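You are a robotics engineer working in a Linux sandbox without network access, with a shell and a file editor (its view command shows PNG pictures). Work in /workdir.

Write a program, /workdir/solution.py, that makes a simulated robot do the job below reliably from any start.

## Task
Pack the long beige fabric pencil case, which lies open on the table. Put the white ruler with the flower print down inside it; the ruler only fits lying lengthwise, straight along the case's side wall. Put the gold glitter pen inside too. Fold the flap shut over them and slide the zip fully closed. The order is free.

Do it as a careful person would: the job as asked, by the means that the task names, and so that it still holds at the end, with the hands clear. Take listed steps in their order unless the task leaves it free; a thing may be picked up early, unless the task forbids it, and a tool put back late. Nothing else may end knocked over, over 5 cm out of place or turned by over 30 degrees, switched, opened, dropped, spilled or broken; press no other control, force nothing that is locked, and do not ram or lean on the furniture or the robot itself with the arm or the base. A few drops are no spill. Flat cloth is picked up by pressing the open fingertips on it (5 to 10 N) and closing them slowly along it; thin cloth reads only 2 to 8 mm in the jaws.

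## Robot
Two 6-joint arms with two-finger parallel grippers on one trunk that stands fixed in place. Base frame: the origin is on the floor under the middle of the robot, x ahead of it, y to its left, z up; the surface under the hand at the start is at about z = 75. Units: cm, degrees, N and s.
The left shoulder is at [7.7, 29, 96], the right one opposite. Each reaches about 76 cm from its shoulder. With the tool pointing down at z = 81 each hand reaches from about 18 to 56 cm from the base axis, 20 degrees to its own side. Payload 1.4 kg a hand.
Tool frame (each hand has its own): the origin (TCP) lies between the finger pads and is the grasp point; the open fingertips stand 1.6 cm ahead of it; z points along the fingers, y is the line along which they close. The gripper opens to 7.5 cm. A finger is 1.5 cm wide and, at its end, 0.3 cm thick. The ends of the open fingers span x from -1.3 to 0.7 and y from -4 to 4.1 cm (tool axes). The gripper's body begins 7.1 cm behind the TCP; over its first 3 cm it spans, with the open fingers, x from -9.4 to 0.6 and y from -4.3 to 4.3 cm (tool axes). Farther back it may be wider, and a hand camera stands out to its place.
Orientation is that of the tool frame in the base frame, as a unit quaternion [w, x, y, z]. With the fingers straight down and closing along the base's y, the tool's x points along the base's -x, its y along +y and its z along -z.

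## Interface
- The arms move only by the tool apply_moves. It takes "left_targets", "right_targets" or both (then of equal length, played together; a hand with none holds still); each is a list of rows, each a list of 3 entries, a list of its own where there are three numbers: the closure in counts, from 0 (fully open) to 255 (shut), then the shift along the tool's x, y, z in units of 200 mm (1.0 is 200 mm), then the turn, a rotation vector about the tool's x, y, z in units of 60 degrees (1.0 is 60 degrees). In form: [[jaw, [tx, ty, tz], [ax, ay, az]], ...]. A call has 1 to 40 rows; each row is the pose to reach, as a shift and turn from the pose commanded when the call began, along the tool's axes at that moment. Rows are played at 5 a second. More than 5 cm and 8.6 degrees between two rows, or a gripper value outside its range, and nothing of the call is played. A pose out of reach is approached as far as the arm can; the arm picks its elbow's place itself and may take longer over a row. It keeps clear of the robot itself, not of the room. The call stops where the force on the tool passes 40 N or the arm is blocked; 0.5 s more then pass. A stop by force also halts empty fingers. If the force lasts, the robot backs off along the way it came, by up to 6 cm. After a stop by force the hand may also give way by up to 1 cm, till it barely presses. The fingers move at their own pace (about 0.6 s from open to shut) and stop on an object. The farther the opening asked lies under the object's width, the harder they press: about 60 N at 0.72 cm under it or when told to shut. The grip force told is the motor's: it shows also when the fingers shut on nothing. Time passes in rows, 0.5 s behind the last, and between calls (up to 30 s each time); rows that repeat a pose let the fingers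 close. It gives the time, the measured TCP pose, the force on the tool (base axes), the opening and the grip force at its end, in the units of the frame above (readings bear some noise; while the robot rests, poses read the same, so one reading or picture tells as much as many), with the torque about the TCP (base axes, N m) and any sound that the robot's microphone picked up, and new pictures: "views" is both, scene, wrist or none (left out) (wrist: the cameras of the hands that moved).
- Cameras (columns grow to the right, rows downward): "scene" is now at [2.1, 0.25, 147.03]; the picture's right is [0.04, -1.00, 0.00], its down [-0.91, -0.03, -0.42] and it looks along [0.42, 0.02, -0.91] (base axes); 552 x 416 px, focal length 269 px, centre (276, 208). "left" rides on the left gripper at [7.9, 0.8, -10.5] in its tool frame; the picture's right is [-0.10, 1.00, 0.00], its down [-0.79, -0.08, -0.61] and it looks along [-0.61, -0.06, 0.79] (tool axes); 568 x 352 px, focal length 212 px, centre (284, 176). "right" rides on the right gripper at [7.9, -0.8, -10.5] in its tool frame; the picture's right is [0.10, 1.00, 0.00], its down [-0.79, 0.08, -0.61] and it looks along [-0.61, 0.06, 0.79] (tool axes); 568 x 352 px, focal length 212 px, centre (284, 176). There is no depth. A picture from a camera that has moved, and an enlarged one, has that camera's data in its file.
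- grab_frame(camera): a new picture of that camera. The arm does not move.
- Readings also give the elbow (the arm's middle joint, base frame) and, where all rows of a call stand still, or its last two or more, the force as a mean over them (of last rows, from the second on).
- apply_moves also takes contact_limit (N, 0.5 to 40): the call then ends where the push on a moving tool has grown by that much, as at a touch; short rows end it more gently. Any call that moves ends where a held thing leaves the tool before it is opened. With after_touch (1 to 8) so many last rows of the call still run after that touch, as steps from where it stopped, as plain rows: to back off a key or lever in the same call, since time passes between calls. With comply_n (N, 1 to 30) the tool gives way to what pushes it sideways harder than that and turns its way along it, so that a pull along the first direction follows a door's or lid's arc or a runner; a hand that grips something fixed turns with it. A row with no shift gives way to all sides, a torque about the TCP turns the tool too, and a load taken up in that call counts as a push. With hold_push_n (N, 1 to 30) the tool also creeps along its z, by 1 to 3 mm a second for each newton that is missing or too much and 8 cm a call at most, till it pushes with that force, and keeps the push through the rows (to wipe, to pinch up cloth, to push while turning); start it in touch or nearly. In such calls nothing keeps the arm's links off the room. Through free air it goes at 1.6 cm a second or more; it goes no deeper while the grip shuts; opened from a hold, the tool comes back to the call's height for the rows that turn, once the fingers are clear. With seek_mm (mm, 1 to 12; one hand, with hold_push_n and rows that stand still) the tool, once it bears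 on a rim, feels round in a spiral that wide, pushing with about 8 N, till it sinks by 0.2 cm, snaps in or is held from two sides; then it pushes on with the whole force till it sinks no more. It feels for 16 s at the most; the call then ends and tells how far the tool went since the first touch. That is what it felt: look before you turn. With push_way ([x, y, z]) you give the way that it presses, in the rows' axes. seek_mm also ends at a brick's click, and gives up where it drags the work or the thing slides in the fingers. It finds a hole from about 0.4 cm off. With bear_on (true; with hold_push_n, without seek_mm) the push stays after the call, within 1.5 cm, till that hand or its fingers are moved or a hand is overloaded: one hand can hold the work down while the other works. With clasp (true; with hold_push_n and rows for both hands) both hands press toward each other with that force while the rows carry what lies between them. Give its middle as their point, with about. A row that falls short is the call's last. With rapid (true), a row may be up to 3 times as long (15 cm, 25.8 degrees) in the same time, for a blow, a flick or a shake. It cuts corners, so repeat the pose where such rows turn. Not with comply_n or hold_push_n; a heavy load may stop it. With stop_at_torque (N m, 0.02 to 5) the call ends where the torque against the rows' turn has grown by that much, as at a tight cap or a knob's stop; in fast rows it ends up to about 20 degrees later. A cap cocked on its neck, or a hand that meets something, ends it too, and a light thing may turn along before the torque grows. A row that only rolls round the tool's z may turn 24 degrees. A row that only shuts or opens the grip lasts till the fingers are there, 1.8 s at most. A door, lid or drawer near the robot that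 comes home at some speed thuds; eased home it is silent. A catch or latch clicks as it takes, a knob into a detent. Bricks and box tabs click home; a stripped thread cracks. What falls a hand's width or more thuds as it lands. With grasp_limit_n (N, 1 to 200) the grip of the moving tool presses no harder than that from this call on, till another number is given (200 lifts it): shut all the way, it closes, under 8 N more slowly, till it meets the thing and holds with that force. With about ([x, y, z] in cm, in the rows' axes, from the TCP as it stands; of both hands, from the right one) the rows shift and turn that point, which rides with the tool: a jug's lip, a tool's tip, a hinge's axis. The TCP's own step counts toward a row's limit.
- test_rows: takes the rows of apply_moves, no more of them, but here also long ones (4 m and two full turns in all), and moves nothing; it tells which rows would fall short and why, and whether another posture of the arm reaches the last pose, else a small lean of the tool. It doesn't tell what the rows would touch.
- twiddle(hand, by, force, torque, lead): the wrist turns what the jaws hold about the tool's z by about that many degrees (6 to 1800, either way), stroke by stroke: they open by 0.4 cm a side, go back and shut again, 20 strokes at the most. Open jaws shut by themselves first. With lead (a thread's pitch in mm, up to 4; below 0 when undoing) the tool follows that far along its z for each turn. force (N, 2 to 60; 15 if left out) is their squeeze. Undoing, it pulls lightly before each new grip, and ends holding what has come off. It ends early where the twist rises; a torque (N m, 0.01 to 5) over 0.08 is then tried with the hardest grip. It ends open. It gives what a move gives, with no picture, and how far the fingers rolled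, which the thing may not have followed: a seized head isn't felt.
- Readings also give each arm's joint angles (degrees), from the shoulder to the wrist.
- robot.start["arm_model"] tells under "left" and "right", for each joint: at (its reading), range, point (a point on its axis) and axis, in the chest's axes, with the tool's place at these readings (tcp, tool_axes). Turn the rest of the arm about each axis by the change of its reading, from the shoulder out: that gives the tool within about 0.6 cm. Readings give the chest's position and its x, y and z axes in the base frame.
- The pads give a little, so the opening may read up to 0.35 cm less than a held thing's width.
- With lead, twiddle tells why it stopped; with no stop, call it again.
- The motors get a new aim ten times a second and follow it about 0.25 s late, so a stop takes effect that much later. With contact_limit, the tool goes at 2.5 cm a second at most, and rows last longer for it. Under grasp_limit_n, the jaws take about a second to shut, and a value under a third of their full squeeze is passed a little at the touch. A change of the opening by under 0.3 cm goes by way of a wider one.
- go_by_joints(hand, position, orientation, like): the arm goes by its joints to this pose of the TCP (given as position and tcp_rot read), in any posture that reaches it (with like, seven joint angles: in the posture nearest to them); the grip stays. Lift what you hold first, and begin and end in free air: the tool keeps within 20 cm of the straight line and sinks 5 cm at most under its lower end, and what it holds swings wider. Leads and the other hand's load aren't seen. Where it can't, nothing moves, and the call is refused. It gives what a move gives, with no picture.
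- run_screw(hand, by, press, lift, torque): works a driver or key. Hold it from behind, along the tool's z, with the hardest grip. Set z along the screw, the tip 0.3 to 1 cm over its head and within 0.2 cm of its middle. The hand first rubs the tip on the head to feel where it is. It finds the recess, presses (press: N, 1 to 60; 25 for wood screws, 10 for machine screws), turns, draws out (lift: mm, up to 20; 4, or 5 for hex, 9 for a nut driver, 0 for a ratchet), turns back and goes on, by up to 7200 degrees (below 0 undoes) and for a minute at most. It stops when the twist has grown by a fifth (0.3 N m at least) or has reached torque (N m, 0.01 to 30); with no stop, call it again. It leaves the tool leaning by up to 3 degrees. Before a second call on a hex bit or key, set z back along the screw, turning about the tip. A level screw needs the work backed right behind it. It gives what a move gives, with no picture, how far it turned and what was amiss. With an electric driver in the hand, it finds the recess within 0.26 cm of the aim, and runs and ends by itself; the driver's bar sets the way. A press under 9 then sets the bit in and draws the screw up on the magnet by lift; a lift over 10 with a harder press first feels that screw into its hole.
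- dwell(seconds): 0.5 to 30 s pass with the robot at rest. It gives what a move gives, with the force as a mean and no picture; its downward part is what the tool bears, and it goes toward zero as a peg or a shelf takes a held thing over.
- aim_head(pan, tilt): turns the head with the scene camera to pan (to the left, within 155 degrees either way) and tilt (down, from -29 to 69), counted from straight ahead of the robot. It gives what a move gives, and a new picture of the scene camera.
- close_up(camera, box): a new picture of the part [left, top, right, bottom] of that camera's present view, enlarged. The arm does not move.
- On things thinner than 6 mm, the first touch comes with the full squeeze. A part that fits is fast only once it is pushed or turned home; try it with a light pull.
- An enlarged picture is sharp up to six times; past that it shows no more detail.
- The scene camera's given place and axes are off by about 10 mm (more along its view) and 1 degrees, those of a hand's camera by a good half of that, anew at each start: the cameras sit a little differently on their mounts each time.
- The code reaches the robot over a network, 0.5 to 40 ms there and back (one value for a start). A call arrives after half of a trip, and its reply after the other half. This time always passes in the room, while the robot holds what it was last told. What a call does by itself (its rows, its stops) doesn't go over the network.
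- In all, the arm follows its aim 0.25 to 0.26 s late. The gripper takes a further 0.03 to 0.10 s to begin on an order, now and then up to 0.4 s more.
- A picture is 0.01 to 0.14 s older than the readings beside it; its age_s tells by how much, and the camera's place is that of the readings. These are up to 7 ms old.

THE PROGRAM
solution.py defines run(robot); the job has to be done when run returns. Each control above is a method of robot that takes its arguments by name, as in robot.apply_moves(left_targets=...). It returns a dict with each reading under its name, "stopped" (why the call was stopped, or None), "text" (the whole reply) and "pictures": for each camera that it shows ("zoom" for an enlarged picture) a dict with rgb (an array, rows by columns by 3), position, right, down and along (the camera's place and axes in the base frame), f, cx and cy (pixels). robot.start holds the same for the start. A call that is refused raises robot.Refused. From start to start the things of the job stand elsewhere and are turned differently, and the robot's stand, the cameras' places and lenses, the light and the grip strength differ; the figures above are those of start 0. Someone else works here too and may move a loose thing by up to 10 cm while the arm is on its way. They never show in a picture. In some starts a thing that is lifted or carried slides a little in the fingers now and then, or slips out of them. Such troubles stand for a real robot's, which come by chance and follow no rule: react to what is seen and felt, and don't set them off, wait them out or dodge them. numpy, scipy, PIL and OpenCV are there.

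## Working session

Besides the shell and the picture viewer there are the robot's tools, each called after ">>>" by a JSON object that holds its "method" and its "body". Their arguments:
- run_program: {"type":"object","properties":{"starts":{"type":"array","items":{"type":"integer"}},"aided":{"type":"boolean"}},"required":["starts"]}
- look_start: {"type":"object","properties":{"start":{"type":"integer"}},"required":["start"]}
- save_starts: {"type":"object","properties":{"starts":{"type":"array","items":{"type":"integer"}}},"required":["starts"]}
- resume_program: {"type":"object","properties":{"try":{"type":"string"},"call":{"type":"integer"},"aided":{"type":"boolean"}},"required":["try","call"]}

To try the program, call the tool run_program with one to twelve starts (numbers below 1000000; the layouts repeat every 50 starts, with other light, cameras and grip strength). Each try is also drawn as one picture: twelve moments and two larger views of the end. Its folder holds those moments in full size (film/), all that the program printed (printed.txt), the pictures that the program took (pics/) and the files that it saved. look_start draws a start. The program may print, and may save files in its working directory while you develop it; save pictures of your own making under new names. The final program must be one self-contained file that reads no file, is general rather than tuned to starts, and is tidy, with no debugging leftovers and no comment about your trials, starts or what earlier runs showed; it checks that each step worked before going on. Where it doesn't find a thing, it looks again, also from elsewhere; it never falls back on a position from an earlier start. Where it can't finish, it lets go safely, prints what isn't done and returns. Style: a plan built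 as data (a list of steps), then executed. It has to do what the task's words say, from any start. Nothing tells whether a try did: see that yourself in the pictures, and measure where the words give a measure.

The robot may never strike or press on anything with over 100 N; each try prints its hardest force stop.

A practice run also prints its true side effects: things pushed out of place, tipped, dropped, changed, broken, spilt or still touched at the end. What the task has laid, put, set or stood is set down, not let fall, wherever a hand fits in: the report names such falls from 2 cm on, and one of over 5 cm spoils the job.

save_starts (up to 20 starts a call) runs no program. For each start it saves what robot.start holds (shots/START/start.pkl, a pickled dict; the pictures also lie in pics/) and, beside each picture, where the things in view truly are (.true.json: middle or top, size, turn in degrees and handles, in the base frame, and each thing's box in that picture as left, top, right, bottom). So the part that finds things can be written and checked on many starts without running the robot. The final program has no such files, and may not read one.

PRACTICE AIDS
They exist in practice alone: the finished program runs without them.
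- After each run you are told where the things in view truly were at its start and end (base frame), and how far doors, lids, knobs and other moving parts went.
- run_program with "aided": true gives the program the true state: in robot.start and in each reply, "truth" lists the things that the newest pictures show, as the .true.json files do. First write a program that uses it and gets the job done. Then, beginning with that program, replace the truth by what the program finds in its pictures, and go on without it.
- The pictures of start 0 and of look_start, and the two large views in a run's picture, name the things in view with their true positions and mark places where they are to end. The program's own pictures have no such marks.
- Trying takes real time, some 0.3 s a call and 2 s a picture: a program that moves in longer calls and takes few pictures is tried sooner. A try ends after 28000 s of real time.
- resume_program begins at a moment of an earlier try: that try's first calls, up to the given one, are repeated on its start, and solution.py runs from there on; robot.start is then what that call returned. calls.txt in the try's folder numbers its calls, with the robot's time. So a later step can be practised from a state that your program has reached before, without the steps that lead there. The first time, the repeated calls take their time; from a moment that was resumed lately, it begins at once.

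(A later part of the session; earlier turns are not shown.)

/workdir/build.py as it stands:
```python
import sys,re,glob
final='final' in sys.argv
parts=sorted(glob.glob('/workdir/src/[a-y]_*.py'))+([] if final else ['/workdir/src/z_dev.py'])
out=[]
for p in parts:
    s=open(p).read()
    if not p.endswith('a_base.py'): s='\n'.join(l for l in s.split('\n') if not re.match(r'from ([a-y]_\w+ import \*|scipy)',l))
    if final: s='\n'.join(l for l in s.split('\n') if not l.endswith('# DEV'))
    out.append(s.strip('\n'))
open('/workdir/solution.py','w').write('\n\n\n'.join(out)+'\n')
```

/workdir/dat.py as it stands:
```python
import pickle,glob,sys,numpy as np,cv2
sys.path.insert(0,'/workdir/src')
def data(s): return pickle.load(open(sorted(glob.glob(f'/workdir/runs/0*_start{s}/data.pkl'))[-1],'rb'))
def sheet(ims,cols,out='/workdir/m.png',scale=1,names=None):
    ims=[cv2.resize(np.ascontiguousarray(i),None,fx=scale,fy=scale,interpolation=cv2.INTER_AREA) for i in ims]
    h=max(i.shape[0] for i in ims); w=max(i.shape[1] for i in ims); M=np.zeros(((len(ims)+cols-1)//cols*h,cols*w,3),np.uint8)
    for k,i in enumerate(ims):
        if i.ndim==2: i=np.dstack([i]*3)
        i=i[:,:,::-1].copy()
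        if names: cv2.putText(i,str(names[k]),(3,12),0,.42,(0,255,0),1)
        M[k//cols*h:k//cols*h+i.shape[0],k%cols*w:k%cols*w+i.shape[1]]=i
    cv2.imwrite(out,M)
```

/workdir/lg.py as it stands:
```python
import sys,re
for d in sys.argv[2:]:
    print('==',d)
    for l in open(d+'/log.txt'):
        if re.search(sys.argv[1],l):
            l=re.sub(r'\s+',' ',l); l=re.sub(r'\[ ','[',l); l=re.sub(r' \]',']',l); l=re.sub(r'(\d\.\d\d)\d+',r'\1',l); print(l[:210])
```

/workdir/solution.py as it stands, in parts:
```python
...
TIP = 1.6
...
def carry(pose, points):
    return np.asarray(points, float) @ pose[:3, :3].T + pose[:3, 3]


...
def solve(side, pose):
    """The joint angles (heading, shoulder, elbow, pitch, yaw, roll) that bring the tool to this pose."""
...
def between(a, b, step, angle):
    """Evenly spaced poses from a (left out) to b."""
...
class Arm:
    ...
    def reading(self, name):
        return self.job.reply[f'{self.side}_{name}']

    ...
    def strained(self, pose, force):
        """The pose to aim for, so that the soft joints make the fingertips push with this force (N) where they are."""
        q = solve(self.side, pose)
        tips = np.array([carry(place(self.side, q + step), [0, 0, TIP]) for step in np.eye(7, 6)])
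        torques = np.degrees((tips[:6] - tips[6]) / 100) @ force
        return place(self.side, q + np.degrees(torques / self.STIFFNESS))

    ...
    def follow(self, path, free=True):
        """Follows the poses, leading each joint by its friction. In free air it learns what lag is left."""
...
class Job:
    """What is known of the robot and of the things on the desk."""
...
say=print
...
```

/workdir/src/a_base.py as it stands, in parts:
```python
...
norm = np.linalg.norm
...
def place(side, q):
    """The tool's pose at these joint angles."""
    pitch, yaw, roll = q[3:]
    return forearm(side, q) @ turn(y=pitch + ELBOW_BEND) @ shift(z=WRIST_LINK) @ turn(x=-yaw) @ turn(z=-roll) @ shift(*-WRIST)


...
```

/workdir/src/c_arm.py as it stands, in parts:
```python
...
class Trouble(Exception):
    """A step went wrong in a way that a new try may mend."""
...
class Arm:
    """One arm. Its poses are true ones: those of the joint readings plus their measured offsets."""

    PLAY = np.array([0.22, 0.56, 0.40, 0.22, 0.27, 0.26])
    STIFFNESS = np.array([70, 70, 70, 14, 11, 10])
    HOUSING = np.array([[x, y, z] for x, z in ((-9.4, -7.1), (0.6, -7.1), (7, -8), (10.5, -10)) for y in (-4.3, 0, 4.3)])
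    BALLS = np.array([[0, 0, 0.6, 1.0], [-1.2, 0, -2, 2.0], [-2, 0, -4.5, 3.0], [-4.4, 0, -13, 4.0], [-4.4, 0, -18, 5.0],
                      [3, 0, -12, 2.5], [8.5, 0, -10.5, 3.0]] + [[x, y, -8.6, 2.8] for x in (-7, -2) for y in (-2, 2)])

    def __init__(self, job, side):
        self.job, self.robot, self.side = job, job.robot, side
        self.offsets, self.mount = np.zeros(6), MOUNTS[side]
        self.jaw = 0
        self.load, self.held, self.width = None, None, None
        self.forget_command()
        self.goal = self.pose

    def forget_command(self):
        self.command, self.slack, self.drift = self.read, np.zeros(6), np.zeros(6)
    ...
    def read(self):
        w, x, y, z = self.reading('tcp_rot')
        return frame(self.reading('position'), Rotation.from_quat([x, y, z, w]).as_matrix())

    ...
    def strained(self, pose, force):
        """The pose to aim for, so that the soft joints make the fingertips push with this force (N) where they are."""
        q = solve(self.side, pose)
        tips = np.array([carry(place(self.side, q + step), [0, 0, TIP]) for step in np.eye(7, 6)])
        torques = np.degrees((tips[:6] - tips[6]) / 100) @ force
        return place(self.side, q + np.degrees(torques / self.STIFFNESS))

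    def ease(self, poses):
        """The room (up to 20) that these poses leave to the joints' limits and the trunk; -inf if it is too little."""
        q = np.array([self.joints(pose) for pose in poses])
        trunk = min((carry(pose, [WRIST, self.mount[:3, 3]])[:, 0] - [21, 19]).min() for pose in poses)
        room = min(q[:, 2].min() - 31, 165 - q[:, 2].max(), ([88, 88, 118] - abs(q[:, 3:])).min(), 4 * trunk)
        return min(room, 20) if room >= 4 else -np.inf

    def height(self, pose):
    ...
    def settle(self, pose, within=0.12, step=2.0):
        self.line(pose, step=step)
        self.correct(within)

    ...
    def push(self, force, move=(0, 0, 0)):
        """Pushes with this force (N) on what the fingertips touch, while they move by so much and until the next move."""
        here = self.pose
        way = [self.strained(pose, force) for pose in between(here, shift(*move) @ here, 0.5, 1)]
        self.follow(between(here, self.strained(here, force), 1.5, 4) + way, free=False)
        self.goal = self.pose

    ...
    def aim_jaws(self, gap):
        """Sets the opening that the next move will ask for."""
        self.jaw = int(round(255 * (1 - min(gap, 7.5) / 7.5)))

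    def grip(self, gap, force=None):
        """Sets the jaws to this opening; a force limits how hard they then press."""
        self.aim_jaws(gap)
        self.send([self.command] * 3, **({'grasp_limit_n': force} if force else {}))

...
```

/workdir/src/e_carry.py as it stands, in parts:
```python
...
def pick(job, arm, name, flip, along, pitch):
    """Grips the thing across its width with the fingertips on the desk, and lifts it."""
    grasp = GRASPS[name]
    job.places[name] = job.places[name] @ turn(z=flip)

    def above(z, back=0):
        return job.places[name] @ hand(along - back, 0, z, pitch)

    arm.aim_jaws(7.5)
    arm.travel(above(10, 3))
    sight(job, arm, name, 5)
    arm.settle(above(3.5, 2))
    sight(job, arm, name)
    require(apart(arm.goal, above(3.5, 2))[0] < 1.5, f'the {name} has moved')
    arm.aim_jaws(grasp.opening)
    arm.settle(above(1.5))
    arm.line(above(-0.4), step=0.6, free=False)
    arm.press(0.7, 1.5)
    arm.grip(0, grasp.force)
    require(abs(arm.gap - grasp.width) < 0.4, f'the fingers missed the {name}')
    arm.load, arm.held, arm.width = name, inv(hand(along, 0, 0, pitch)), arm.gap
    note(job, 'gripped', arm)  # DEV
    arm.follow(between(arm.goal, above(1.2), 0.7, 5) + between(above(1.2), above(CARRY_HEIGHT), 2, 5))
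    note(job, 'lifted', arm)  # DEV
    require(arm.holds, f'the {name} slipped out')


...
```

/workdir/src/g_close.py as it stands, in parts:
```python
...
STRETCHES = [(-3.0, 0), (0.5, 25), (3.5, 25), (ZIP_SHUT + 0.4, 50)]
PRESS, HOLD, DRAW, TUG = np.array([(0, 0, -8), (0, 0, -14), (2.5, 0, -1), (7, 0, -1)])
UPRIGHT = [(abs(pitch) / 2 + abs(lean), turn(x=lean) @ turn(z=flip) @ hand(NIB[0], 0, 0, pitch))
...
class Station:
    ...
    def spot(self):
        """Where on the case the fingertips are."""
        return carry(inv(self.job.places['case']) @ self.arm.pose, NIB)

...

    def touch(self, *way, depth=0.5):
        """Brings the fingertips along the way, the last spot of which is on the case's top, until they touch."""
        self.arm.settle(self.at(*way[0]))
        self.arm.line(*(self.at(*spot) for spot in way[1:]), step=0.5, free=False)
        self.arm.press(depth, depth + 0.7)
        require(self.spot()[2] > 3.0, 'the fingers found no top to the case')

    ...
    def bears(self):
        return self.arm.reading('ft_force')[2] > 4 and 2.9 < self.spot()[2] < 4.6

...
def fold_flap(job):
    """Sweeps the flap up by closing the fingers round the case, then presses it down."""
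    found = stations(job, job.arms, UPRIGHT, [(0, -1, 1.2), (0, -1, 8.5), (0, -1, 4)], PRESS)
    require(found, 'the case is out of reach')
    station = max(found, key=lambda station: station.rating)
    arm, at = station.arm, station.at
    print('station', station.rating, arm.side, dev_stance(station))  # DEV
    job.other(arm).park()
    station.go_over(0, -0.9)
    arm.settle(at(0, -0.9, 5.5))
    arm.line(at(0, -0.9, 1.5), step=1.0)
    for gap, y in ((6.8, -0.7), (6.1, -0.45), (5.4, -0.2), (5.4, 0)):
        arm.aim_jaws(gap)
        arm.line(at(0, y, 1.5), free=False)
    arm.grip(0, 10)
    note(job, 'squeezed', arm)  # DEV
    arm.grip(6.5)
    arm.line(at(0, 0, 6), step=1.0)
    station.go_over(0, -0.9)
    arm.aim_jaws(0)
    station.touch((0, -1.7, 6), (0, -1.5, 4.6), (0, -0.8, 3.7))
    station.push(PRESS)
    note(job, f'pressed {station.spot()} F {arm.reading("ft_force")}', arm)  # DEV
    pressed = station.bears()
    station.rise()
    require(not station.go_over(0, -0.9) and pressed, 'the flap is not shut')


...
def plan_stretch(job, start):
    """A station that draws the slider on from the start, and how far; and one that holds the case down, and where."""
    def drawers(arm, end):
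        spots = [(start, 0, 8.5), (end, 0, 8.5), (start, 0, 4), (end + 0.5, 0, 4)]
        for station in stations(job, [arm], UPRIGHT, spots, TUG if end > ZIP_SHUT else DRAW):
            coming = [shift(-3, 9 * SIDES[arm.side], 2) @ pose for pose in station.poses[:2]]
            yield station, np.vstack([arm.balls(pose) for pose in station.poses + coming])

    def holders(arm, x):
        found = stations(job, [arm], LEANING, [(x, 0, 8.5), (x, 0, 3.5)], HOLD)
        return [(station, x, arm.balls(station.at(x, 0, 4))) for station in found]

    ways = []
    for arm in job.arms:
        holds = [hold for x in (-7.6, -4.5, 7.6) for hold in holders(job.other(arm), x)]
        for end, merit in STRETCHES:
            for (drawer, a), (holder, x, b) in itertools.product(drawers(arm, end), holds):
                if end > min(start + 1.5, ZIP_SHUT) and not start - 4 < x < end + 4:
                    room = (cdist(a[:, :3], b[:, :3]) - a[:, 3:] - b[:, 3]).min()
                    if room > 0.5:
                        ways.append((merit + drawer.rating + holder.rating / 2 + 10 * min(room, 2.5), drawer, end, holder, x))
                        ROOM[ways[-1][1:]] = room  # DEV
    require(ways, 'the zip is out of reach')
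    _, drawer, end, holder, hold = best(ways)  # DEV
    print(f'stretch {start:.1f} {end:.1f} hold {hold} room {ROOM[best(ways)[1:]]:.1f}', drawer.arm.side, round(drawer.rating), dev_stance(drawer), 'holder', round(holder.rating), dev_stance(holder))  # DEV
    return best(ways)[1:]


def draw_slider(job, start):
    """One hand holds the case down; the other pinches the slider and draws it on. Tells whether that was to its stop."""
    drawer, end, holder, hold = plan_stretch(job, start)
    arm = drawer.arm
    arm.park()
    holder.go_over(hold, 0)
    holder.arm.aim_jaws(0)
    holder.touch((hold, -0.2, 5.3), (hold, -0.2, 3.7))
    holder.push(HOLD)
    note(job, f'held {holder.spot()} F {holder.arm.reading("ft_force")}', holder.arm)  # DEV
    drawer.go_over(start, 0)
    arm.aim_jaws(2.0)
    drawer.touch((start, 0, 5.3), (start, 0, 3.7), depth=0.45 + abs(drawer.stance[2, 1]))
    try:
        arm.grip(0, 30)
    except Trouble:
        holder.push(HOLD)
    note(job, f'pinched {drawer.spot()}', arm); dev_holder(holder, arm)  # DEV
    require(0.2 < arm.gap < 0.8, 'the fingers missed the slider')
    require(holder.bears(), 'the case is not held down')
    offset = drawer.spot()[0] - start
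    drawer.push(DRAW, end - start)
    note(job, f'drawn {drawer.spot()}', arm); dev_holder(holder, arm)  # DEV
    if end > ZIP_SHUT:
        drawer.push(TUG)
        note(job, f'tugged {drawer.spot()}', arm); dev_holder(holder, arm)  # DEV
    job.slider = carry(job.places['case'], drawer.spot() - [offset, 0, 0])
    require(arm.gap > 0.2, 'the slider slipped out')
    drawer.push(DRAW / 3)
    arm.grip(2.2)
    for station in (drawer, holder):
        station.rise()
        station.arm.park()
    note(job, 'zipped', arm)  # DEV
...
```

```bash
cd /workdir; python - <<'E'
def sub(f,a,b):
    s=open(f).read(); assert a in s,(f,a); open(f,'w').write(s.replace(a,b,1))
c='src/c_arm.py'
sub(c,"""        torques = np.degrees((tips[:6] - tips[6]) / 100) @ force
        return place(self.side, q + np.degrees(torques / self.STIFFNESS))
""","""        torques = np.degrees((tips[:6] - tips[6]) / 100) @ force
        give = np.degrees(torques / self.STIFFNESS)
        return place(self.side, q + give * min(1, self.MOST_GIVE / norm(give)))
""")
sub(c,"    STIFFNESS = np.array([70, 70, 70, 14, 11, 10])\n","    STIFFNESS, MOST_GIVE = np.array([70, 70, 70, 14, 11, 10]), 10.5\n")
sub(c,"""        self.jaw = 0
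""","""        self.jaw, self.balked = 0, []
""")
sub(c,'''        """The room (up to 20) that these poses leave to the joints' limits and the trunk; -inf if it is too little."""''',
'''        """The room (up to 20) that these poses leave to the joints' limits and the trunk; -inf if it is too little.

        Poses like those that the arm has failed to reach rate lower.
        """''')
sub(c,"""        return min(room, 20) if room >= 4 else -np.inf
""","""        unlike = [min(norm((pose - bad) * [1, 1, 1, 0.05]) for pose in poses) for bad in self.balked]
        return min(room, 20) - 25 * np.exp(-2 * np.square(unlike)).sum() if room >= 4 else -np.inf
""")
sub(c,"""                    self.goal = self.pose
                    raise Trouble(f'the {self.side} arm stopped short: {reply["stopped"] or "out of reach"}')
""","""                    self.goal, why = self.pose, reply['stopped'] or 'out of reach'
                    if 'left the tool' not in why:
                        self.balked.append(commands[-1])
                    raise Trouble(f'the {self.side} arm stopped short: {why}')
""")
g='src/g_close.py'
sub(g,"(0, 0, -14)","(0, 0, -13)")
sub(g,'''    def touch(self, *way, depth=0.5):
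        """Brings the fingertips along the way, the last spot of which is on the case's top, until they touch."""
''','''    def touch(self, gap, way, depth=0.5):
        """Brings the fingertips, this far apart, along the way to the case's top, until they touch it."""
        self.arm.grip(gap, 30)
''')
sub(g,"self.spot()[2] > 3.0,","self.spot()[2] > 2.7,")
sub(g,"2.9 < self.spot()[2] < 4.6","2.3 < self.spot()[2] < 4.7")
sub(g,"""    arm.aim_jaws(0)
    station.touch((0, -1.7, 6), (0, -1.5, 4.6), (0, -0.8, 3.7))""","""    station.touch(0, [(0, -1.7, 6), (0, -1.5, 4.6), (0, -0.8, 3.7)])""")
sub(g,"""    holder.arm.aim_jaws(0)
    holder.touch((hold, -0.2, 5.3), (hold, -0.2, 3.7))""","""    holder.touch(0, [(hold, 0, 5.3), (hold, 0, 3.7)])""")
sub(g,"""    arm.aim_jaws(2.0)
    drawer.touch((start, 0, 5.3), (start, 0, 3.7), depth=0.45 + abs(drawer.stance[2, 1]))
    try:
        arm.grip(0, 30)""","""    drawer.touch(2.0, [(start, 0, 5.3), (start, 0, 3.7)], 0.45 + abs(drawer.stance[2, 1]))
    try:
        arm.grip(0)""")
sub(g,"        drawer.push(TUG)\n","        drawer.push(TUG, max(end + offset - drawer.spot()[0], 0))\n")
sub(g,"holder.rating / 2 +","0.7 * holder.rating +")
sub('src/e_carry.py',"    arm.aim_jaws(grasp.opening)\n    arm.settle(above(1.5))","    arm.grip(grasp.opening)\n    arm.settle(above(1.5))")
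E
python build.py; python -c "import solution"
```

```text
(no output)
```

>>> {"method": "run_program", "body": {"starts": [142,136,103,106,111,160,170,182], "aided": true}}

```text
start 142: the program ran to its end; ended at 376 s after 262 calls; force stops 0; side effects: none; picture: runs/029_start142/film.png
truly, at the start (base frame, cm): floral ruler middle [44.4, 11.4, 75.1], turned -39.0 degrees; pencil case top [34.8, -6.0, 75.3], turned 161.0 degrees; glitter pen middle [43.1, -20.4, 75.6], turned 158.0 degrees; pencil case flap middle [35.8, -3.0, 78.9], turned to 110.0 degrees (shut 0.0, open 110.0); pencil case middle [34.8, -6.0, 77.0], turned 161.0 degrees; key ring middle [24.4, -2.1, 76.9], turned to -0.2 degrees (shut -5.0, open 110.0); zebra bookmark middle [58.3, -17.2, 76.5], turned -90.0 degrees; bird bookmark middle [60.2, -11.6, 76.5], turned -90.0 degrees; tape dispenser middle [66.0, 11.5, 78.6], turned -4.0 degrees; wrapped craft mat middle [58.1, -28.9, 75.1], turned -91.0 degrees; wrapped notebook middle [62.4, -15.1, 75.8], turned -90.0 degrees; pencil middle [64.2, -23.4, 75.4], turned -180.0 degrees; bear sticky note pack middle [57.6, -38.0, 75.2], turned -90.0 degrees
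truly, at the end (base frame, cm): pencil case top [34.1, -6.0, 75.3], turned 160.0 degrees; pencil case flap middle [34.5, -4.9, 78.7], turned to -0.0 degrees (shut 0.0, open 110.0); pencil case zip middle [26.1, -3.2, 79.5], slid to 0.0 (shut 0.0, open 16.0); clear sticky note pack middle [56.7, -58.0, 75.2], turned -90.0 degrees
truly, parts that move: pencil case flap turns from 0 (shut) to 110 (open) degrees: 110 at the start, -0 to 110 on the way, -0 at the end; key ring turns from -5 (shut) to 110 (open) degrees: -0.2 at the start, -4.1 to -0.2 on the way, -4.1 at the end; stapler arm turns from 0 (shut) to 9 (open) degrees: -0 at the start, -0 to -0 on the way, -0 at the end; pencil case zip slides from 0 (shut) to 160 (open) mm: 160 at the start, -0 to 160 on the way, 0 at the end; pen button slides from 0 (shut) to 4 (open) mm: -0 at the start, -0 to -0 on the way, -0 at the end

start 136: the program ran to its end; ended at 450 s after 286 calls; force stops 0; side effects: none; picture: runs/029_start136/film.png
truly, at the start (base frame, cm): floral ruler middle [41.9, 24.0, 75.1], turned -31.0 degrees; pencil case top [51.7, 3.9, 75.3], turned 177.0 degrees; glitter pen middle [44.9, -9.1, 75.6], turned 109.0 degrees; pencil case flap middle [51.9, 7.1, 78.9], turned to 110.0 degrees (shut 0.0, open 110.0); key ring middle [40.6, 4.9, 76.9], turned to -0.2 degrees (shut -5.0, open 110.0); pencil case middle [51.7, 3.9, 77.0], turned 177.0 degrees; rubber stamp middle [65.0, 44.0, 78.9], turned -90.0 degrees
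truly, at the end (base frame, cm): pencil case top [51.3, 4.7, 75.3], turned 174.0 degrees; pencil case flap middle [51.5, 5.9, 78.7], turned to -0.0 degrees (shut 0.0, open 110.0); pencil case zip middle [42.9, 5.6, 79.5], slid to 0.0 (shut 0.0, open 16.0)
truly, parts that move: pencil case flap turns from 0 (shut) to 110 (open) degrees: 110 at the start, -0 to 110 on the way, -0 at the end; key ring turns from -5 (shut) to 110 (open) degrees: -0.2 at the start, -3.9 to -0.2 on the way, -3.9 at the end; pencil case zip slides from 0 (shut) to 160 (open) mm: 160 at the start, -0 to 160 on the way, 0 at the end; pen button slides from 0 (shut) to 4 (open) mm: -0 at the start, -0 to -0 on the way, -0 at the end; letter scale tare button slides from 0 (shut) to 2 (open) mm: -0 at the start, -0 to -0 on the way, -0 at the end; stapler arm turns from 0 (shut) to 9 (open) degrees: -0 at the start, -0 to -0 on the way, -0 at the end
[230] close_zip: the right arm stopped short: stopped in row 8 (right hand): the arm was blocked (hand on something o
[281] close_zip: the right arm stopped short: stopped in row 8 (right hand): the arm was blocked; the commanded pose

start 103: the program ran to its end; ended at 334 s after 228 calls; force stops 0; side effects: none; picture: runs/029_start103/film.png
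truly, at the start (base frame, cm): floral ruler middle [43.5, 9.4, 75.1], turned -100.0 degrees; pencil case top [55.0, -5.0, 75.3], turned -90.0 degrees; glitter pen middle [47.1, -6.2, 75.6], turned 67.0 degrees; pencil case flap middle [51.8, -5.0, 78.9], turned to 110.0 degrees (shut 0.0, open 110.0); key ring middle [54.6, -16.1, 76.9], turned to -0.2 degrees (shut -5.0, open 110.0); pencil case middle [55.0, -5.0, 77.0], turned -90.0 degrees
truly, at the end (base frame, cm): pencil case top [54.8, -4.9, 75.3], turned -93.0 degrees; pencil case flap middle [53.6, -4.9, 78.7], turned to -0.0 degrees (shut 0.0, open 110.0); pencil case zip middle [54.4, -13.4, 79.5], slid to 0.0 (shut 0.0, open 16.0)
truly, parts that move: pencil case flap turns from 0 (shut) to 110 (open) degrees: 110 at the start, -0 to 110 on the way, -0 at the end; key ring turns from -5 (shut) to 110 (open) degrees: -0.2 at the start, -3.6 to -0.2 on the way, -3.6 at the end; pencil case zip slides from 0 (shut) to 160 (open) mm: 160 at the start, -0 to 160 on the way, 0 at the end; pen button slides from 0 (shut) to 4 (open) mm: -0 at the start, -0 to -0 on the way, -0 at the end; letter scale tare button slides from 0 (shut) to 2 (open) mm: -0 at the start, -0 to -0 on the way, -0 at the end; stapler arm turns from 0 (shut) to 9 (open) degrees: -0 at the start, -0 to -0 on the way, -0 at the end

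start 106: the program ran to its end; ended at 455 s after 306 calls; force stops 0; side effects: pencil case was pushed out of place; picture: runs/029_start106/film.png
truly, at the start (base frame, cm): floral ruler middle [28.5, 6.6, 75.1], turned -169.0 degrees; pencil case top [38.9, -4.9, 75.3], turned -94.0 degrees; glitter pen middle [46.1, -28.1, 75.6], turned -150.0 degrees; pencil case flap middle [35.7, -4.7, 78.9], turned to 110.0 degrees (shut 0.0, open 110.0); pencil case zip middle [39.5, 2.6, 79.5], slid to 16.0 (shut 0.0, open 16.0); key ring middle [37.7, -15.9, 76.9], turned to -0.2 degrees (shut -5.0, open 110.0); pencil case middle [38.9, -4.9, 77.0], turned -94.0 degrees; zebra bookmark middle [58.3, -17.2, 76.5], turned -90.0 degrees; wrapped craft mat middle [58.1, -28.9, 75.1], turned -91.0 degrees; bird bookmark middle [60.2, -11.6, 76.5], turned -90.0 degrees; wrapped notebook middle [62.4, -15.1, 75.8], turned -90.0 degrees; bear sticky note pack middle [57.6, -38.0, 75.2], turned -90.0 degrees
truly, at the end (base frame, cm): pencil case top [38.2, -15.0, 75.3], turned -94.0 degrees; pencil case flap middle [36.9, -14.9, 78.7], turned to -0.0 degrees (shut 0.0, open 110.0); pencil case zip middle [37.6, -23.4, 79.5], slid to 0.0 (shut 0.0, open 16.0); key ring middle [37.0, -25.9, 76.7], turned to -4.9 degrees (shut -5.0, open 110.0); clear sticky note pack middle [56.7, -58.0, 75.2], turned -90.0 degrees; pencil case middle [38.2, -15.0, 77.0], turned -94.0 degrees; bear sticky note pack middle [57.6, -38.0, 75.2], turned -90.0 degrees; cat index tab pack middle [59.6, -45.7, 75.2], turned -89.0 degrees
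truly, parts that move: pencil case flap turns from 0 (shut) to 110 (open) degrees: 110 at the start, -0 to 110 on the way, -0 at the end; pencil case zip slides from 0 (shut) to 160 (open) mm: 160 at the start, -0 to 160 on the way, 0 at the end; key ring turns from -5 (shut) to 110 (open) degrees: -0.2 at the start, -4.9 to -0.2 on the way, -4.9 at the end; stapler arm turns from 0 (shut) to 9 (open) degrees: -0 at the start, -0 to -0 on the way, -0 at the end; pen button slides from 0 (shut) to 4 (open) mm: -0 at the start, -0 to -0 on the way, -0 at the end
[93] pack_ruler: the left arm stopped short: stopped in row 6 (left hand): the held thing left the tool; the commande
[362] close_zip: the case is not where it was

start 111: the program ran to its end; ended at 469 s after 323 calls; force stops 0; side effects: none; picture: runs/029_start111/film.png
truly, at the start (base frame, cm): floral ruler middle [46.4, 5.0, 75.1], turned -56.0 degrees; pencil case top [50.7, -12.4, 75.3], turned 174.0 degrees; glitter pen middle [39.3, -27.2, 75.6], turned -152.0 degrees; pencil case flap middle [51.0, -9.2, 78.9], turned to 110.0 degrees (shut 0.0, open 110.0); key ring middle [39.7, -10.9, 76.9], turned to -0.2 degrees (shut -5.0, open 110.0); pencil case middle [50.7, -12.4, 77.0], turned 174.0 degrees; rubber stamp middle [65.0, 39.0, 78.9], turned -90.0 degrees; stapler arm middle [65.5, 53.8, 79.1], turned to -0.0 degrees (shut 0.0, open 9.0)
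truly, at the end (base frame, cm): floral ruler middle [49.6, -11.2, 75.4], turned 87.0 degrees; pencil case top [49.7, -11.7, 75.3], turned 177.0 degrees; pencil case flap middle [49.7, -10.5, 78.7], turned to -0.0 degrees (shut 0.0, open 110.0); pencil case zip middle [41.2, -11.3, 79.5], slid to 0.0 (shut 0.0, open 16.0)
truly, parts that move: pencil case flap turns from 0 (shut) to 110 (open) degrees: 110 at the start, -0 to 110 on the way, -0 at the end; key ring turns from -5 (shut) to 110 (open) degrees: -0.2 at the start, -5 to -0.2 on the way, -5 at the end; stapler arm turns from 0 (shut) to 9 (open) degrees: -0 at the start, -0 to -0 on the way, -0 at the end; pencil case zip slides from 0 (shut) to 160 (open) mm: 160 at the start, -0 to 160 on the way, 0 at the end; pen button slides from 0 (shut) to 4 (open) mm: -0 at the start, -0 to -0 on the way, -0 at the end
[144] pack_pen: the pen slipped out
[367] close_zip: the left arm stopped short: out of reach

start 160: the program ran to its end; ended at 455 s after 326 calls; force stops 0; side effects: none; picture: runs/029_start160/film.png
truly, at the start (base frame, cm): floral ruler middle [32.7, 22.0, 75.1], turned 60.0 degrees; pencil case top [39.4, -9.3, 75.3], turned -148.0 degrees; glitter pen middle [29.6, -26.3, 75.6], turned -29.0 degrees; pencil case flap middle [37.7, -6.6, 78.9], turned to 110.0 degrees (shut 0.0, open 110.0); key ring middle [29.8, -14.8, 76.9], turned to -0.2 degrees (shut -5.0, open 110.0); pen button middle [23.2, -22.7, 75.5], slid to -0.0 (shut 0.0, open 0.4); pencil case middle [39.4, -9.3, 77.0], turned -148.0 degrees; zebra bookmark middle [58.3, -22.2, 76.5], turned -90.0 degrees; bird bookmark middle [60.2, -16.6, 76.5], turned -90.0 degrees; wrapped craft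 mat middle [58.1, -33.9, 75.1], turned -91.0 degrees; wrapped notebook middle [62.4, -20.1, 75.8], turned -90.0 degrees; pencil middle [64.2, -28.4, 75.4], turned -180.0 degrees; bear sticky note pack middle [57.6, -43.0, 75.2], turned -90.0 degrees; glue tape roller middle [64.8, -33.3, 75.7], turned -90.0 degrees; heart corner bookmark middle [68.1, -23.6, 76.6], turned -90.0 degrees; metal feather bookmark middle [69.6, -17.4, 76.6], turned -90.0 degrees
truly, at the end (base frame, cm): pencil case top [37.8, -9.8, 75.3], turned -151.0 degrees; pencil case flap middle [37.2, -8.7, 78.7], turned to -0.0 degrees (shut 0.0, open 110.0); pencil case zip middle [30.5, -14.0, 79.5], slid to 0.0 (shut 0.0, open 16.0); key ring middle [28.1, -14.8, 76.7], turned to -4.5 degrees (shut -5.0, open 110.0); bear sticky note pack middle [57.6, -43.0, 75.2], turned -90.0 degrees; clear sticky note pack middle [56.7, -63.0, 75.2], turned -90.0 degrees; cat index tab pack middle [59.6, -50.7, 75.2], turned -89.0 degrees; wrapped craft mat middle [58.1, -33.9, 75.1], turned -91.0 degrees
truly, parts that move: pencil case flap turns from 0 (shut) to 110 (open) degrees: 110 at the start, -0 to 110 on the way, -0 at the end; key ring turns from -5 (shut) to 110 (open) degrees: -0.2 at the start, -4.5 to -0.2 on the way, -4.5 at the end; pen button slides from 0 (shut) to 4 (open) mm: -0 at the start, -0 to -0 on the way, -0 at the end; stapler arm turns from 0 (shut) to 9 (open) degrees: -0 at the start, -0 to -0 on the way, -0 at the end; pencil case zip slides from 0 (shut) to 160 (open) mm: 160 at the start, -0 to 160 on the way, 0 at the end; letter scale tare button slides from 0 (shut) to 2 (open) mm: -0 at the start, -0 to -0 on the way, -0 at the end
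[146] pack_pen: the right arm stopped short: stopped in row 6 (right hand): the held thing left the tool; the comman

start 170: the program ran to its end; ended at 407 s after 296 calls; force stops 0; side effects: none; picture: runs/029_start170/film.png
truly, at the start (base frame, cm): floral ruler middle [48.3, 28.2, 75.1], turned 105.0 degrees; pencil case top [47.6, 15.6, 75.3], turned 125.0 degrees; glitter pen middle [42.3, -17.8, 75.6], turned -12.0 degrees; pencil case flap middle [50.2, 17.4, 78.9], turned to 110.0 degrees (shut 0.0, open 110.0); key ring middle [41.5, 24.8, 76.9], turned to -0.2 degrees (shut -5.0, open 110.0); pencil case middle [47.6, 15.6, 77.0], turned 125.0 degrees; rubber stamp middle [60.0, 49.0, 78.9], turned -90.0 degrees; zebra bookmark middle [63.3, -12.2, 76.5], turned -90.0 degrees; bird bookmark middle [65.2, -6.6, 76.5], turned -90.0 degrees
truly, at the end (base frame, cm): pencil case top [46.6, 14.6, 75.3], turned 133.0 degrees; pencil case flap middle [47.4, 15.4, 78.7], turned to 0.2 degrees (shut 0.0, open 110.0); pencil case zip middle [40.8, 20.7, 79.5], slid to 0.0 (shut 0.0, open 16.0); key ring middle [39.3, 22.8, 76.8], turned to -3.8 degrees (shut -5.0, open 110.0); rubber stamp middle [60.0, 49.0, 78.9], turned -90.0 degrees; stapler arm middle [60.5, 63.8, 79.1], turned to -0.0 degrees (shut 0.0, open 9.0)
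truly, parts that move: pencil case flap turns from 0 (shut) to 110 (open) degrees: 110 at the start, -0 to 110 on the way, 0.2 at the end; key ring turns from -5 (shut) to 110 (open) degrees: -0.2 at the start, -3.8 to -0.2 on the way, -3.8 at the end; pencil case zip slides from 0 (shut) to 160 (open) mm: 160 at the start, -0 to 160 on the way, 0 at the end; pen button slides from 0 (shut) to 4 (open) mm: -0 at the start, -0 to -0 on the way, -0 at the end; stapler arm turns from 0 (shut) to 9 (open) degrees: -0 at the start, -0 to -0 on the way, -0 at the end; letter scale tare button slides from 0 (shut) to 2 (open) mm: -0 at the start, -0 to -0 on the way, -0 at the end
[123] pack_ruler: the right arm stopped short: stopped in row 7 (right hand): the held thing left the tool; the comman

start 182: the program ran to its end; ended at 56 s after 90 calls; force stops 0; side effects: none; picture: runs/029_start182/film.png
truly, at the start (base frame, cm): floral ruler middle [42.5, 20.0, 75.1], turned -4.0 degrees; pencil case top [51.3, 2.4, 75.3], turned 81.0 degrees; glitter pen middle [32.7, -14.7, 75.6], turned -149.0 degrees; pencil case flap middle [54.4, 1.9, 78.9], turned to 110.0 degrees (shut 0.0, open 110.0); key ring middle [53.4, 13.3, 76.9], turned to -0.2 degrees (shut -5.0, open 110.0); pencil case middle [51.3, 2.4, 77.0], turned 81.0 degrees
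truly, at the end (base frame, cm): floral ruler middle [42.5, 20.0, 75.1], turned -4.0 degrees; pencil case top [51.3, 2.4, 75.3], turned 81.0 degrees; glitter pen middle [32.7, -14.7, 75.6], turned -149.0 degrees; pencil case flap middle [54.4, 1.9, 78.9], turned to 110.0 degrees (shut 0.0, open 110.0); pencil case zip middle [50.1, -5.1, 79.5], slid to 16.0 (shut 0.0, open 16.0); stapler arm middle [60.5, 53.8, 79.1], turned to -0.0 degrees (shut 0.0, open 9.0); rubber stamp middle [60.0, 39.0, 78.9], turned -90.0 degrees; stapler middle [60.5, 54.0, 76.6], turned -84.0 degrees
truly, parts that move: pencil case flap turns from 0 (shut) to 110 (open) degrees: 110 at the start, 110 to 110 on the way, 110 at the end; key ring turns from -5 (shut) to 110 (open) degrees: -0.2 at the start, -0.2 to -0.2 on the way, -0.2 at the end; stapler arm turns from 0 (shut) to 9 (open) degrees: -0 at the start, -0 to -0 on the way, -0 at the end; pencil case zip slides from 0 (shut) to 160 (open) mm: 160 at the start, 160 to 160 on the way, 160 at the end
[7] survey: the case is not seen on the desk
[22] survey: the case is not seen on the desk
[37] survey: the case is not seen on the desk
```

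```bash
cd /workdir; python lg.py 'stretch|held|holder \[|pinched|drawn|tugged|slider|pressed|>>|Trying' runs/029_start106 | tail -n +4 | cut -c1-170; python lg.py 'survey' runs/029_start182 | head -5; python lg.py 'stretch|held \[|>>' runs/029_start136 runs/029_start111 | cut -c1-200
```

```text
 [234s] pressed [-0.04 -0.74 3.38] F [1.2, 1.5, 11.6] r gap 0.00 miss [0. 0. 0.] | case [-0.36 0.15 -0.1] 2 t0 flap -0.0 zip 16.0 
 slider -7.20 true -7.45 sign 0.26 19.41 
stretch -7.2 0.5 hold 7.6 room 2.6 left 15 [lean -10 -0 cam 180] holder 13 [lean 43 -17 cam -117] 
 [260s] held [7.41 -0.17 3.57] F [-1.1, -0.2, 15.7] r gap 0.00 miss [0. 0. 0.] | case [-0.2 -0.27 -0.01] 2 t0 flap -0.0 zip 16.0 
 [278s] pinched [-7.16 0.12 3.94] l gap 0.45 miss [0.12 -0.05 0.46] | case [-0.2 0.02 0.04] 2 t0 flap -0.0 zip 15.99 
 holder [7.33 0.07 3.61] F [-1.3 0.3 14.2] drawer F [-1.1 1.5 1.6] 
 [282s] drawn [0.81 0.16 4.07] l gap 0.45 miss [0. 0. 0.] | case [-0.2 0.02 0.04] 2 t0 flap -0.0 zip 8.18 
 holder [7.33 0.06 3.61] F [-1.6 0.6 14.6] drawer F [-4.4 7.8 -0.2] 
 slider 0.70 true 0.47 sign 0.11 7.47 
stretch 0.7 9.0 hold -7.6 room 2.8 right 20 [lean 0 -0 cam -0] holder 11 [lean -56 -0 cam -96] 
 [322s] held [-7.72 -0.53 3.35] F [0.6, 0.9, 13.8] l gap 0.00 miss [0. 0. 0.] | case [-0.11 -0.1 0.06] 1 t0 flap -0.0 zip 8.08 
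 [337s] pinched [0.63 0.24 3.63] r gap 0.44 miss [0.24 0.05 0.47] | case [-0.31 0.1 0.02] 1 t0 flap -0.0 zip 8.08 
 holder [-7.91 -0.4 3.31] F [-0.8 0.4 14.2] drawer F [-2.2 -1.2 2.6] 
 [342s] drawn [9.15 0.78 3.76] r gap 0.44 miss [0. 0. 0.] | case [5.86 0.68 0.02] 1 t1 flap -0.0 zip 6.02 
 holder [-8.98 -1.5 -0.34] F [0.4 -2.2 2.7] drawer F [2.4 3.6 0.6] 
 [343s] tugged [12.33 0.24 3.8] r gap 0.44 miss [0. 0. 0.] | case [9. 0.31 0.02] 0 t0 flap -0.0 zip 6.01 
 holder [-8.98 -1.5 -0.34] F [0.6 -0.8 3.8] drawer F [1.2 3.6 3.2] 
Trying to close the zip: the case is not where it was 
 slider 2.70 true 2.54 sign 0.10 4.47 
stretch 2.7 9.0 hold -7.6 room 2.5 right 20 [lean 0 -0 cam -0] holder 13 [lean -30 -30 cam -41] 
 [403s] held [-7.33 -0.37 3.4] F [-2.3, 3.2, 17.0] l gap 0.00 miss [0. 0. 0.] | case [-0.25 0.11 0.03] 1 t0 flap -0.0 zip 6.01 
 [418s] pinched [2.77 0.15 3.79] r gap 0.45 miss [0.14 -0.08 0.44] | case [-0.06 0.11 0.22] 1 t0 flap -0.0 zip 6.01 
 holder [-7.1 -0.32 3.59] F [-0.8 1.2 13.4] drawer F [-1.4 0. 3.4] 
 [422s] drawn [9.01 0.22 3.87] r gap 0.44 miss [0. 0. 0.] | case [0.04 0.12 0.22] 1 t0 flap -0.0 zip -0.0 
 holder [-7.04 -0.32 3.6] F [-1. 0.6 13.7] drawer F [4.9 7.4 -0.3] 
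 [423s] tugged [9.23 0.11 3.84] r gap 0.44 miss [0. 0. 0.] | case [0.04 0.12 0.22] 1 t0 flap -0.0 zip -0.0 
 holder [-7.01 -0.31 3.6] F [-1. 0.9 13.3] drawer F [0.4 7.4 3.1] 
 slider 8.60 true 8.55 sign 0.07 4.75 
== runs/029_start182
survey case [1.01, 0.99, 0.98] 
survey case [1.07, 0.99, 0.9] 
survey ruler [1.73] 
survey pen [1.62, 1.56, 1.26] 
== runs/029_start136
stretch -7.3 0.5 hold 7.6 room 1.6 left -5 [lean 30 -8 cam 5] holder 10 [lean 50 50 cam -42] 
 >> stopped in row 8 (right hand): the arm was blocked (hand on something outside); the commanded pose is now the measured one [] 
stretch -7.2 3.5 hold 7.6 room 1.5 left -11 [lean 31 -16 cam 9] holder 10 [lean 21 57 cam 163] 
 >> stopped in row 8 (right hand): the arm was blocked; the commanded pose is now the measured one [] 
stretch -7.2 0.5 hold 7.6 room 0.5 left -3 [lean 30 -8 cam 5] holder 8 [lean 0 56 cam -0] 
 [330s] held [8. 0.13 3.65] F [-0.7, -0.8, 13.6] r gap 0.00 miss [0. 0. 0.] | case [0.35 1.53 0.11] -1 t0 flap -0.0 zip 16.0 
stretch 0.1 9.0 hold -4.5 room 2.4 left -11 [lean 31 -16 cam 9] holder 11 [lean 17 43 cam -5] 
 [396s] held [-4.06 0.17 4.19] F [-3.4, -1.2, 15.0] r gap 0.01 miss [0. 0. 0.] | case [-1.22 1.03 0.61] -1 t0 flap -0.0 zip 8.55 
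== runs/029_start111
 >> stopped in row 1 (right hand): the held thing left the tool; the commanded pose is now the measured one [] 
stretch -7.2 0.5 hold 7.6 room 2.3 right 0 [lean 20 8 cam -3] holder 10 [lean 50 -50 cam 42] 
 [245s] held [8.09 0.23 3.44] F [-1.0, 1.1, 10.3] l gap 0.00 miss [0. 0. 0.] | case [-0.46 0.28 -0.09] -0 t0 flap -0.0 zip 16.0 
stretch -2.9 9.0 hold -7.6 room 2.6 left -17 [lean 41 -16 cam 13] holder 13 [lean 17 43 cam -5] 
 [300s] held [-7.17 -0.04 3.35] F [-1.6, 0.4, 14.8] r gap 0.00 miss [0. 0. 0.] | case [-0.12 0.54 -0.1] 0 t0 flap 2.5 zip 11.54 
stretch 8.2 9.0 hold -4.5 room 4.7 left 5 [lean 30 -0 cam -0] holder 18 [lean 0 14 cam -80] 
 [362s] held [-4.45 -0.38 3.67] F [1.5, 0.1, 15.4] r gap 0.03 miss [0. 0. 0.] | case [0.23 0.49 -0.03] 0 t0 flap 1.5 zip 0.06 
 >> None ['left hand out of reach, approached as far as the arm can: row 19 (row 19: the arm would meet the other arm; short by 3.3 cm and 3.0 degrees)'] 
 >> None ['left hand out of reach, approached as far as the arm can: row 1 (row 1: the arm would meet the other arm; short by 1.3 cm and 0.0 degrees)'] 
stretch 8.2 9.0 hold -4.5 room 2.2 right 5 [lean 30 -0 cam -0] holder 7 [lean 17 -43 cam -83] 
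 [419s] held [-4.31 -0.29 3.63] F [-4.1, 3.4, 14.5] l gap 0.01 miss [0. 0. 0.] | case [-0.03 0.36 0.23] -0 t0 flap -0.0 zip 0.06 
 >> None ['right hand out of reach, approached as far as the arm can: row 15 (row 15: the arm would meet the other arm; short by 1.1 cm and 1.0 degrees)'] 
```

```bash
cd /workdir; ls runs/029_start182/pics | head -8; python - <<'E'
import cv2,glob
from dat import sheet
fs=sorted(glob.glob('/workdir/runs/029_start182/pics/*.png')+glob.glob('/workdir/runs/029_start182/pics/*.jpg'))[:4]
sheet([cv2.imread(f)[:,:,::-1] for f in fs],2,names=[f[-20:] for f in fs])
E
```

```text
000_left.json
000_left.png
000_right.json
000_right.png
000_scene.json
000_scene.png
004_scene.json
004_scene.png
```

View /workdir/m.png

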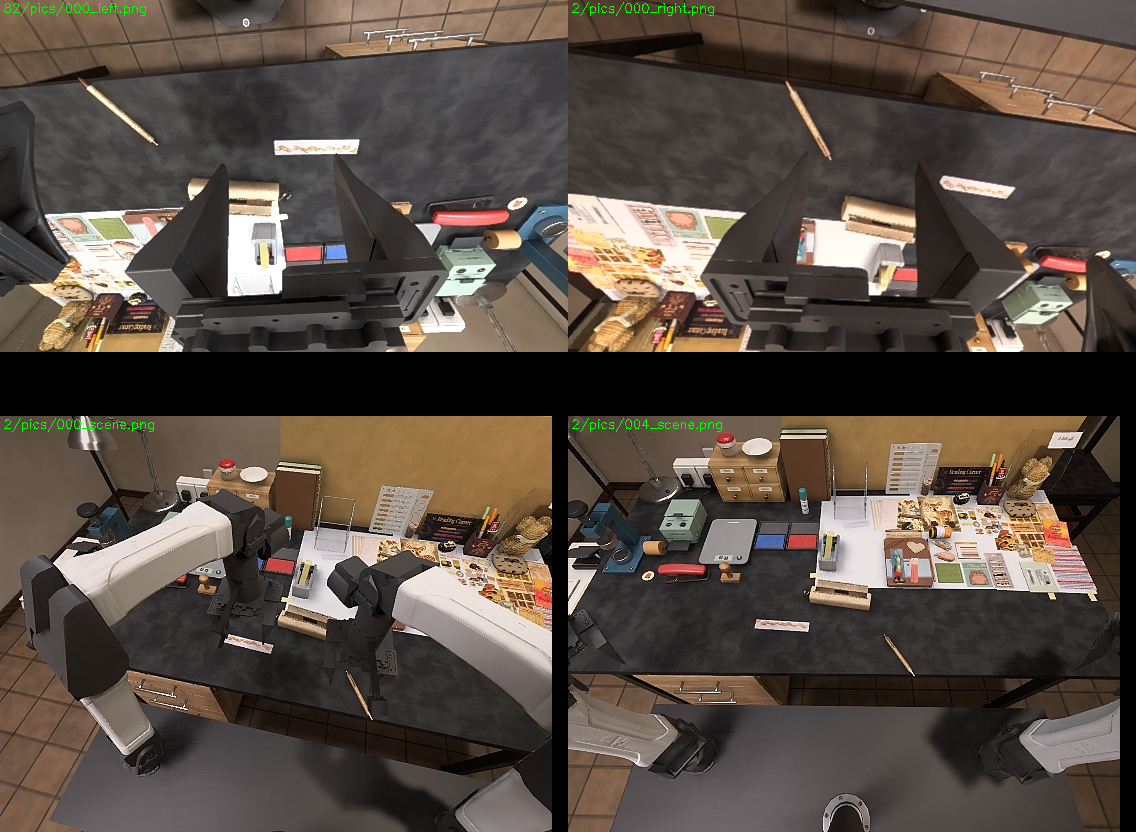

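```bash
cd /workdir; awk '$2>218 && $2<234' runs/029_start136/calls.txt | tr '\n' ';'; ls shots | wc -l; ls runs/*/pics/004_scene.png | wc -l; cat t3.py | head -40
```

```text
153 219.2 s apply_moves;154 219.2 s grab_frame;155 219.9 s test_rows;156 223.8 s apply_moves;157 224.8 s apply_moves;158 226.1 s apply_moves;159 226.8 s apply_moves;160 229.5 s apply_moves;161 229.5 s test_rows;162 230.5 s dwell;163 231.2 s apply_moves;164 232.6 s apply_moves;50
60
from ev import *
import time
evaluate(SHAPES['open case'])
N={'ruler':'ruler','case':'open case','pen':'pen'}
def cands(v,k):
    yaws=np.arange(0,180 if k=='ruler' else 360,4 if k!='case' else 6)
    c=[p for y in (-30,0,30) for p in rough_places(v,SHAPES[N[k]],shift(42,y,75),(20,15),yaws,4,.3)]
    return sorted(c,key=lambda p:-p[0])
for s in STARTS:
    D=data(s); v=View(D[0][2]); t=time.time(); o=[]
    for k in N:
        T=true(s,k); c=cands(v,k)
        good=[norm(p[:2,3]-T[:2,3])<3.5 and abs(p[:3,0]@T[:3,0])>.97 for _,p in c]
        o.append(f"{k} rank {good.index(True) if any(good) else -1} {max([a for (a,_),g in zip(c,good) if g]+[0]):.2f} vs {max(a for (a,_),g in zip(c,good) if not g):.2f} dir {c[0][1][:3,0]@T[:3,0]:.0f}")
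    print(s,' | '.join(o),round(time.time()-t,1))
```

```bash
cd /workdir; cat > ex14.py <<'E'
def run(robot):
    job=Job(robot); arm=job.arms[1]; arm.jaw=255; here=arm.pose; q0=arm.angles
    def pic(n):
        p=robot.close_up(camera='scene',box=[230,140,390,260])['pictures']['zoom']; cv2.imwrite(n,p['rgb'][:,:,::-1])
    say('q',q0.round(1),'tip',carry(here,[0,0,TIP]).round(1)); pic('a0.png')
    for k,f in enumerate((3,6,8,10,13)):
        try: arm.follow(between(arm.goal,arm.strained(here,[0,0,-f]),1.5,4),free=False)
        except Trouble as t: say(t)
        say(f,'moved',(carry(arm.pose,[0,0,TIP])-carry(here,[0,0,TIP])).round(2),'dq',(arm.angles-q0).round(1),'cmd',(solve('right',arm.command)-q0).round(1),arm.reading('ft_force'),arm.reading('ft_torque'))
    pic('a1.png')
    robot.aim_head(pan=150,tilt=-20)
E
python build.py; cat ex14.py >> solution.py
```

```text
(no output)
```

>>> {"method": "resume_program", "body": {"try": "runs/029_start136", "call": 159, "aided": true}}

```text
start 136: the program ran to its end; ended at 236 s after 8 calls; force stops 0; side effects: pencil case is still touched; picture: runs/030_start136/film.png
truly, at the start (base frame, cm): floral ruler middle [41.9, 24.0, 75.1], turned -31.0 degrees; pencil case top [51.7, 3.9, 75.3], turned 177.0 degrees; glitter pen middle [44.9, -9.1, 75.6], turned 109.0 degrees; pencil case flap middle [51.9, 7.1, 78.9], turned to 110.0 degrees (shut 0.0, open 110.0); key ring middle [40.6, 4.9, 76.9], turned to -0.2 degrees (shut -5.0, open 110.0); pencil case middle [51.7, 3.9, 77.0], turned 177.0 degrees; rubber stamp middle [65.0, 44.0, 78.9], turned -90.0 degrees
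truly, at the end (base frame, cm): floral ruler middle [51.1, 5.2, 75.4], turned 83.0 degrees; pencil case top [51.6, 4.8, 75.3], turned 172.0 degrees; glitter pen middle [51.1, 6.0, 76.1], turned 169.0 degrees; pencil case flap middle [51.7, 6.0, 78.7], turned to 0.5 degrees (shut 0.0, open 110.0); pencil case zip middle [59.1, 3.8, 79.5], slid to 16.0 (shut 0.0, open 16.0); key ring middle [40.7, 6.7, 76.8], turned to -1.4 degrees (shut -5.0, open 110.0); pencil case middle [51.6, 4.8, 77.0], turned 172.0 degrees; bird bookmark middle [70.2, -11.6, 76.5], turned -90.0 degrees; tape dispenser middle [76.0, 11.5, 78.6], turned -4.0 degrees; zebra bookmark middle [68.3, -17.2, 76.5], turned -90.0 degrees; wrapped notebook middle [72.4, -15.1, 75.8], turned -90.0 degrees; pencil middle [74.2, -23.4, 75.4], turned -180.0 degrees; wrapped craft mat middle [68.1, -28.9, 75.1], turned -91.0 degrees; ink pad middle [85.0, 21.6, 75.8], turned -90.0 degrees; rubber stamp middle [65.0, 44.0, 78.9], turned -90.0 degrees
truly, parts that move: pencil case flap turns from 0 (shut) to 110 (open) degrees: 110 at the start, -0 to 110 on the way, 0.5 at the end; key ring turns from -5 (shut) to 110 (open) degrees: -0.2 at the start, -1.4 to -0.2 on the way, -1.4 at the end; stapler arm turns from 0 (shut) to 9 (open) degrees: -0 at the start, -0 to -0 on the way, -0 at the end; pencil case zip slides from 0 (shut) to 160 (open) mm: 160 at the start, 160 to 160 on the way, 160 at the end
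q [ 37.7  45.5 122.7 -43.7  -1.1 -88.3] tip [45.3  5.5 77.1]
3 moved [ 0.04  0.02 -0.14] dq [-0.   0.6  0.1 -1.1  0.   0.4] cmd [-0.   1.8  1.2  2.8 -0.6  0.9] [-2.6, -1.7, 7.6] [-0.05, -0.05, -0.05]
6 moved [ 0.01  0.03 -0.26] dq [ 0.   1.   0.3 -2.3  0.   0.5] cmd [-0.   3.   2.   5.4 -1.   1.5] [0.1, -2.1, 6.7] [0.05, -0.16, 0.08]
the right arm stopped short: stopped in row 2 (right hand): the arm was blocked (hand on something outside); the commanded pose is now the measured one
8 moved [0.29 0.41 0.44] dq [ 0.   1.3  0.4 -4.8  0.3 -0.1] cmd [ 0.   1.3  0.4 -4.8  0.3 -0.1] [1.3, 0.4, -0.1] [0.13, -0.05, 0.04]
the right arm stopped short: stopped in row 7 (right hand): the arm was blocked (hand on something outside); the commanded pose is now the measured one
10 moved [0.3  0.18 0.33] dq [-0.1  1.2  0.7 -4.9  0.1  0.3] cmd [-0.1  1.2  0.7 -4.9  0.1  0.3] [0.5, 0.6, -1.1] [0.13, -0.08, 0.04]
the right arm stopped short: stopped in row 7 (right hand): the arm was blocked (hand on something outside); the commanded pose is now the measured one
13 moved [0.37 0.25 0.65] dq [-0.1  1.3  1.  -6.2  0.2  0.3] cmd [-0.1  1.3  1.  -6.2  0.2  0.3] [0.8, 1.4, -0.8] [0.18, -0.06, 0.03]
```

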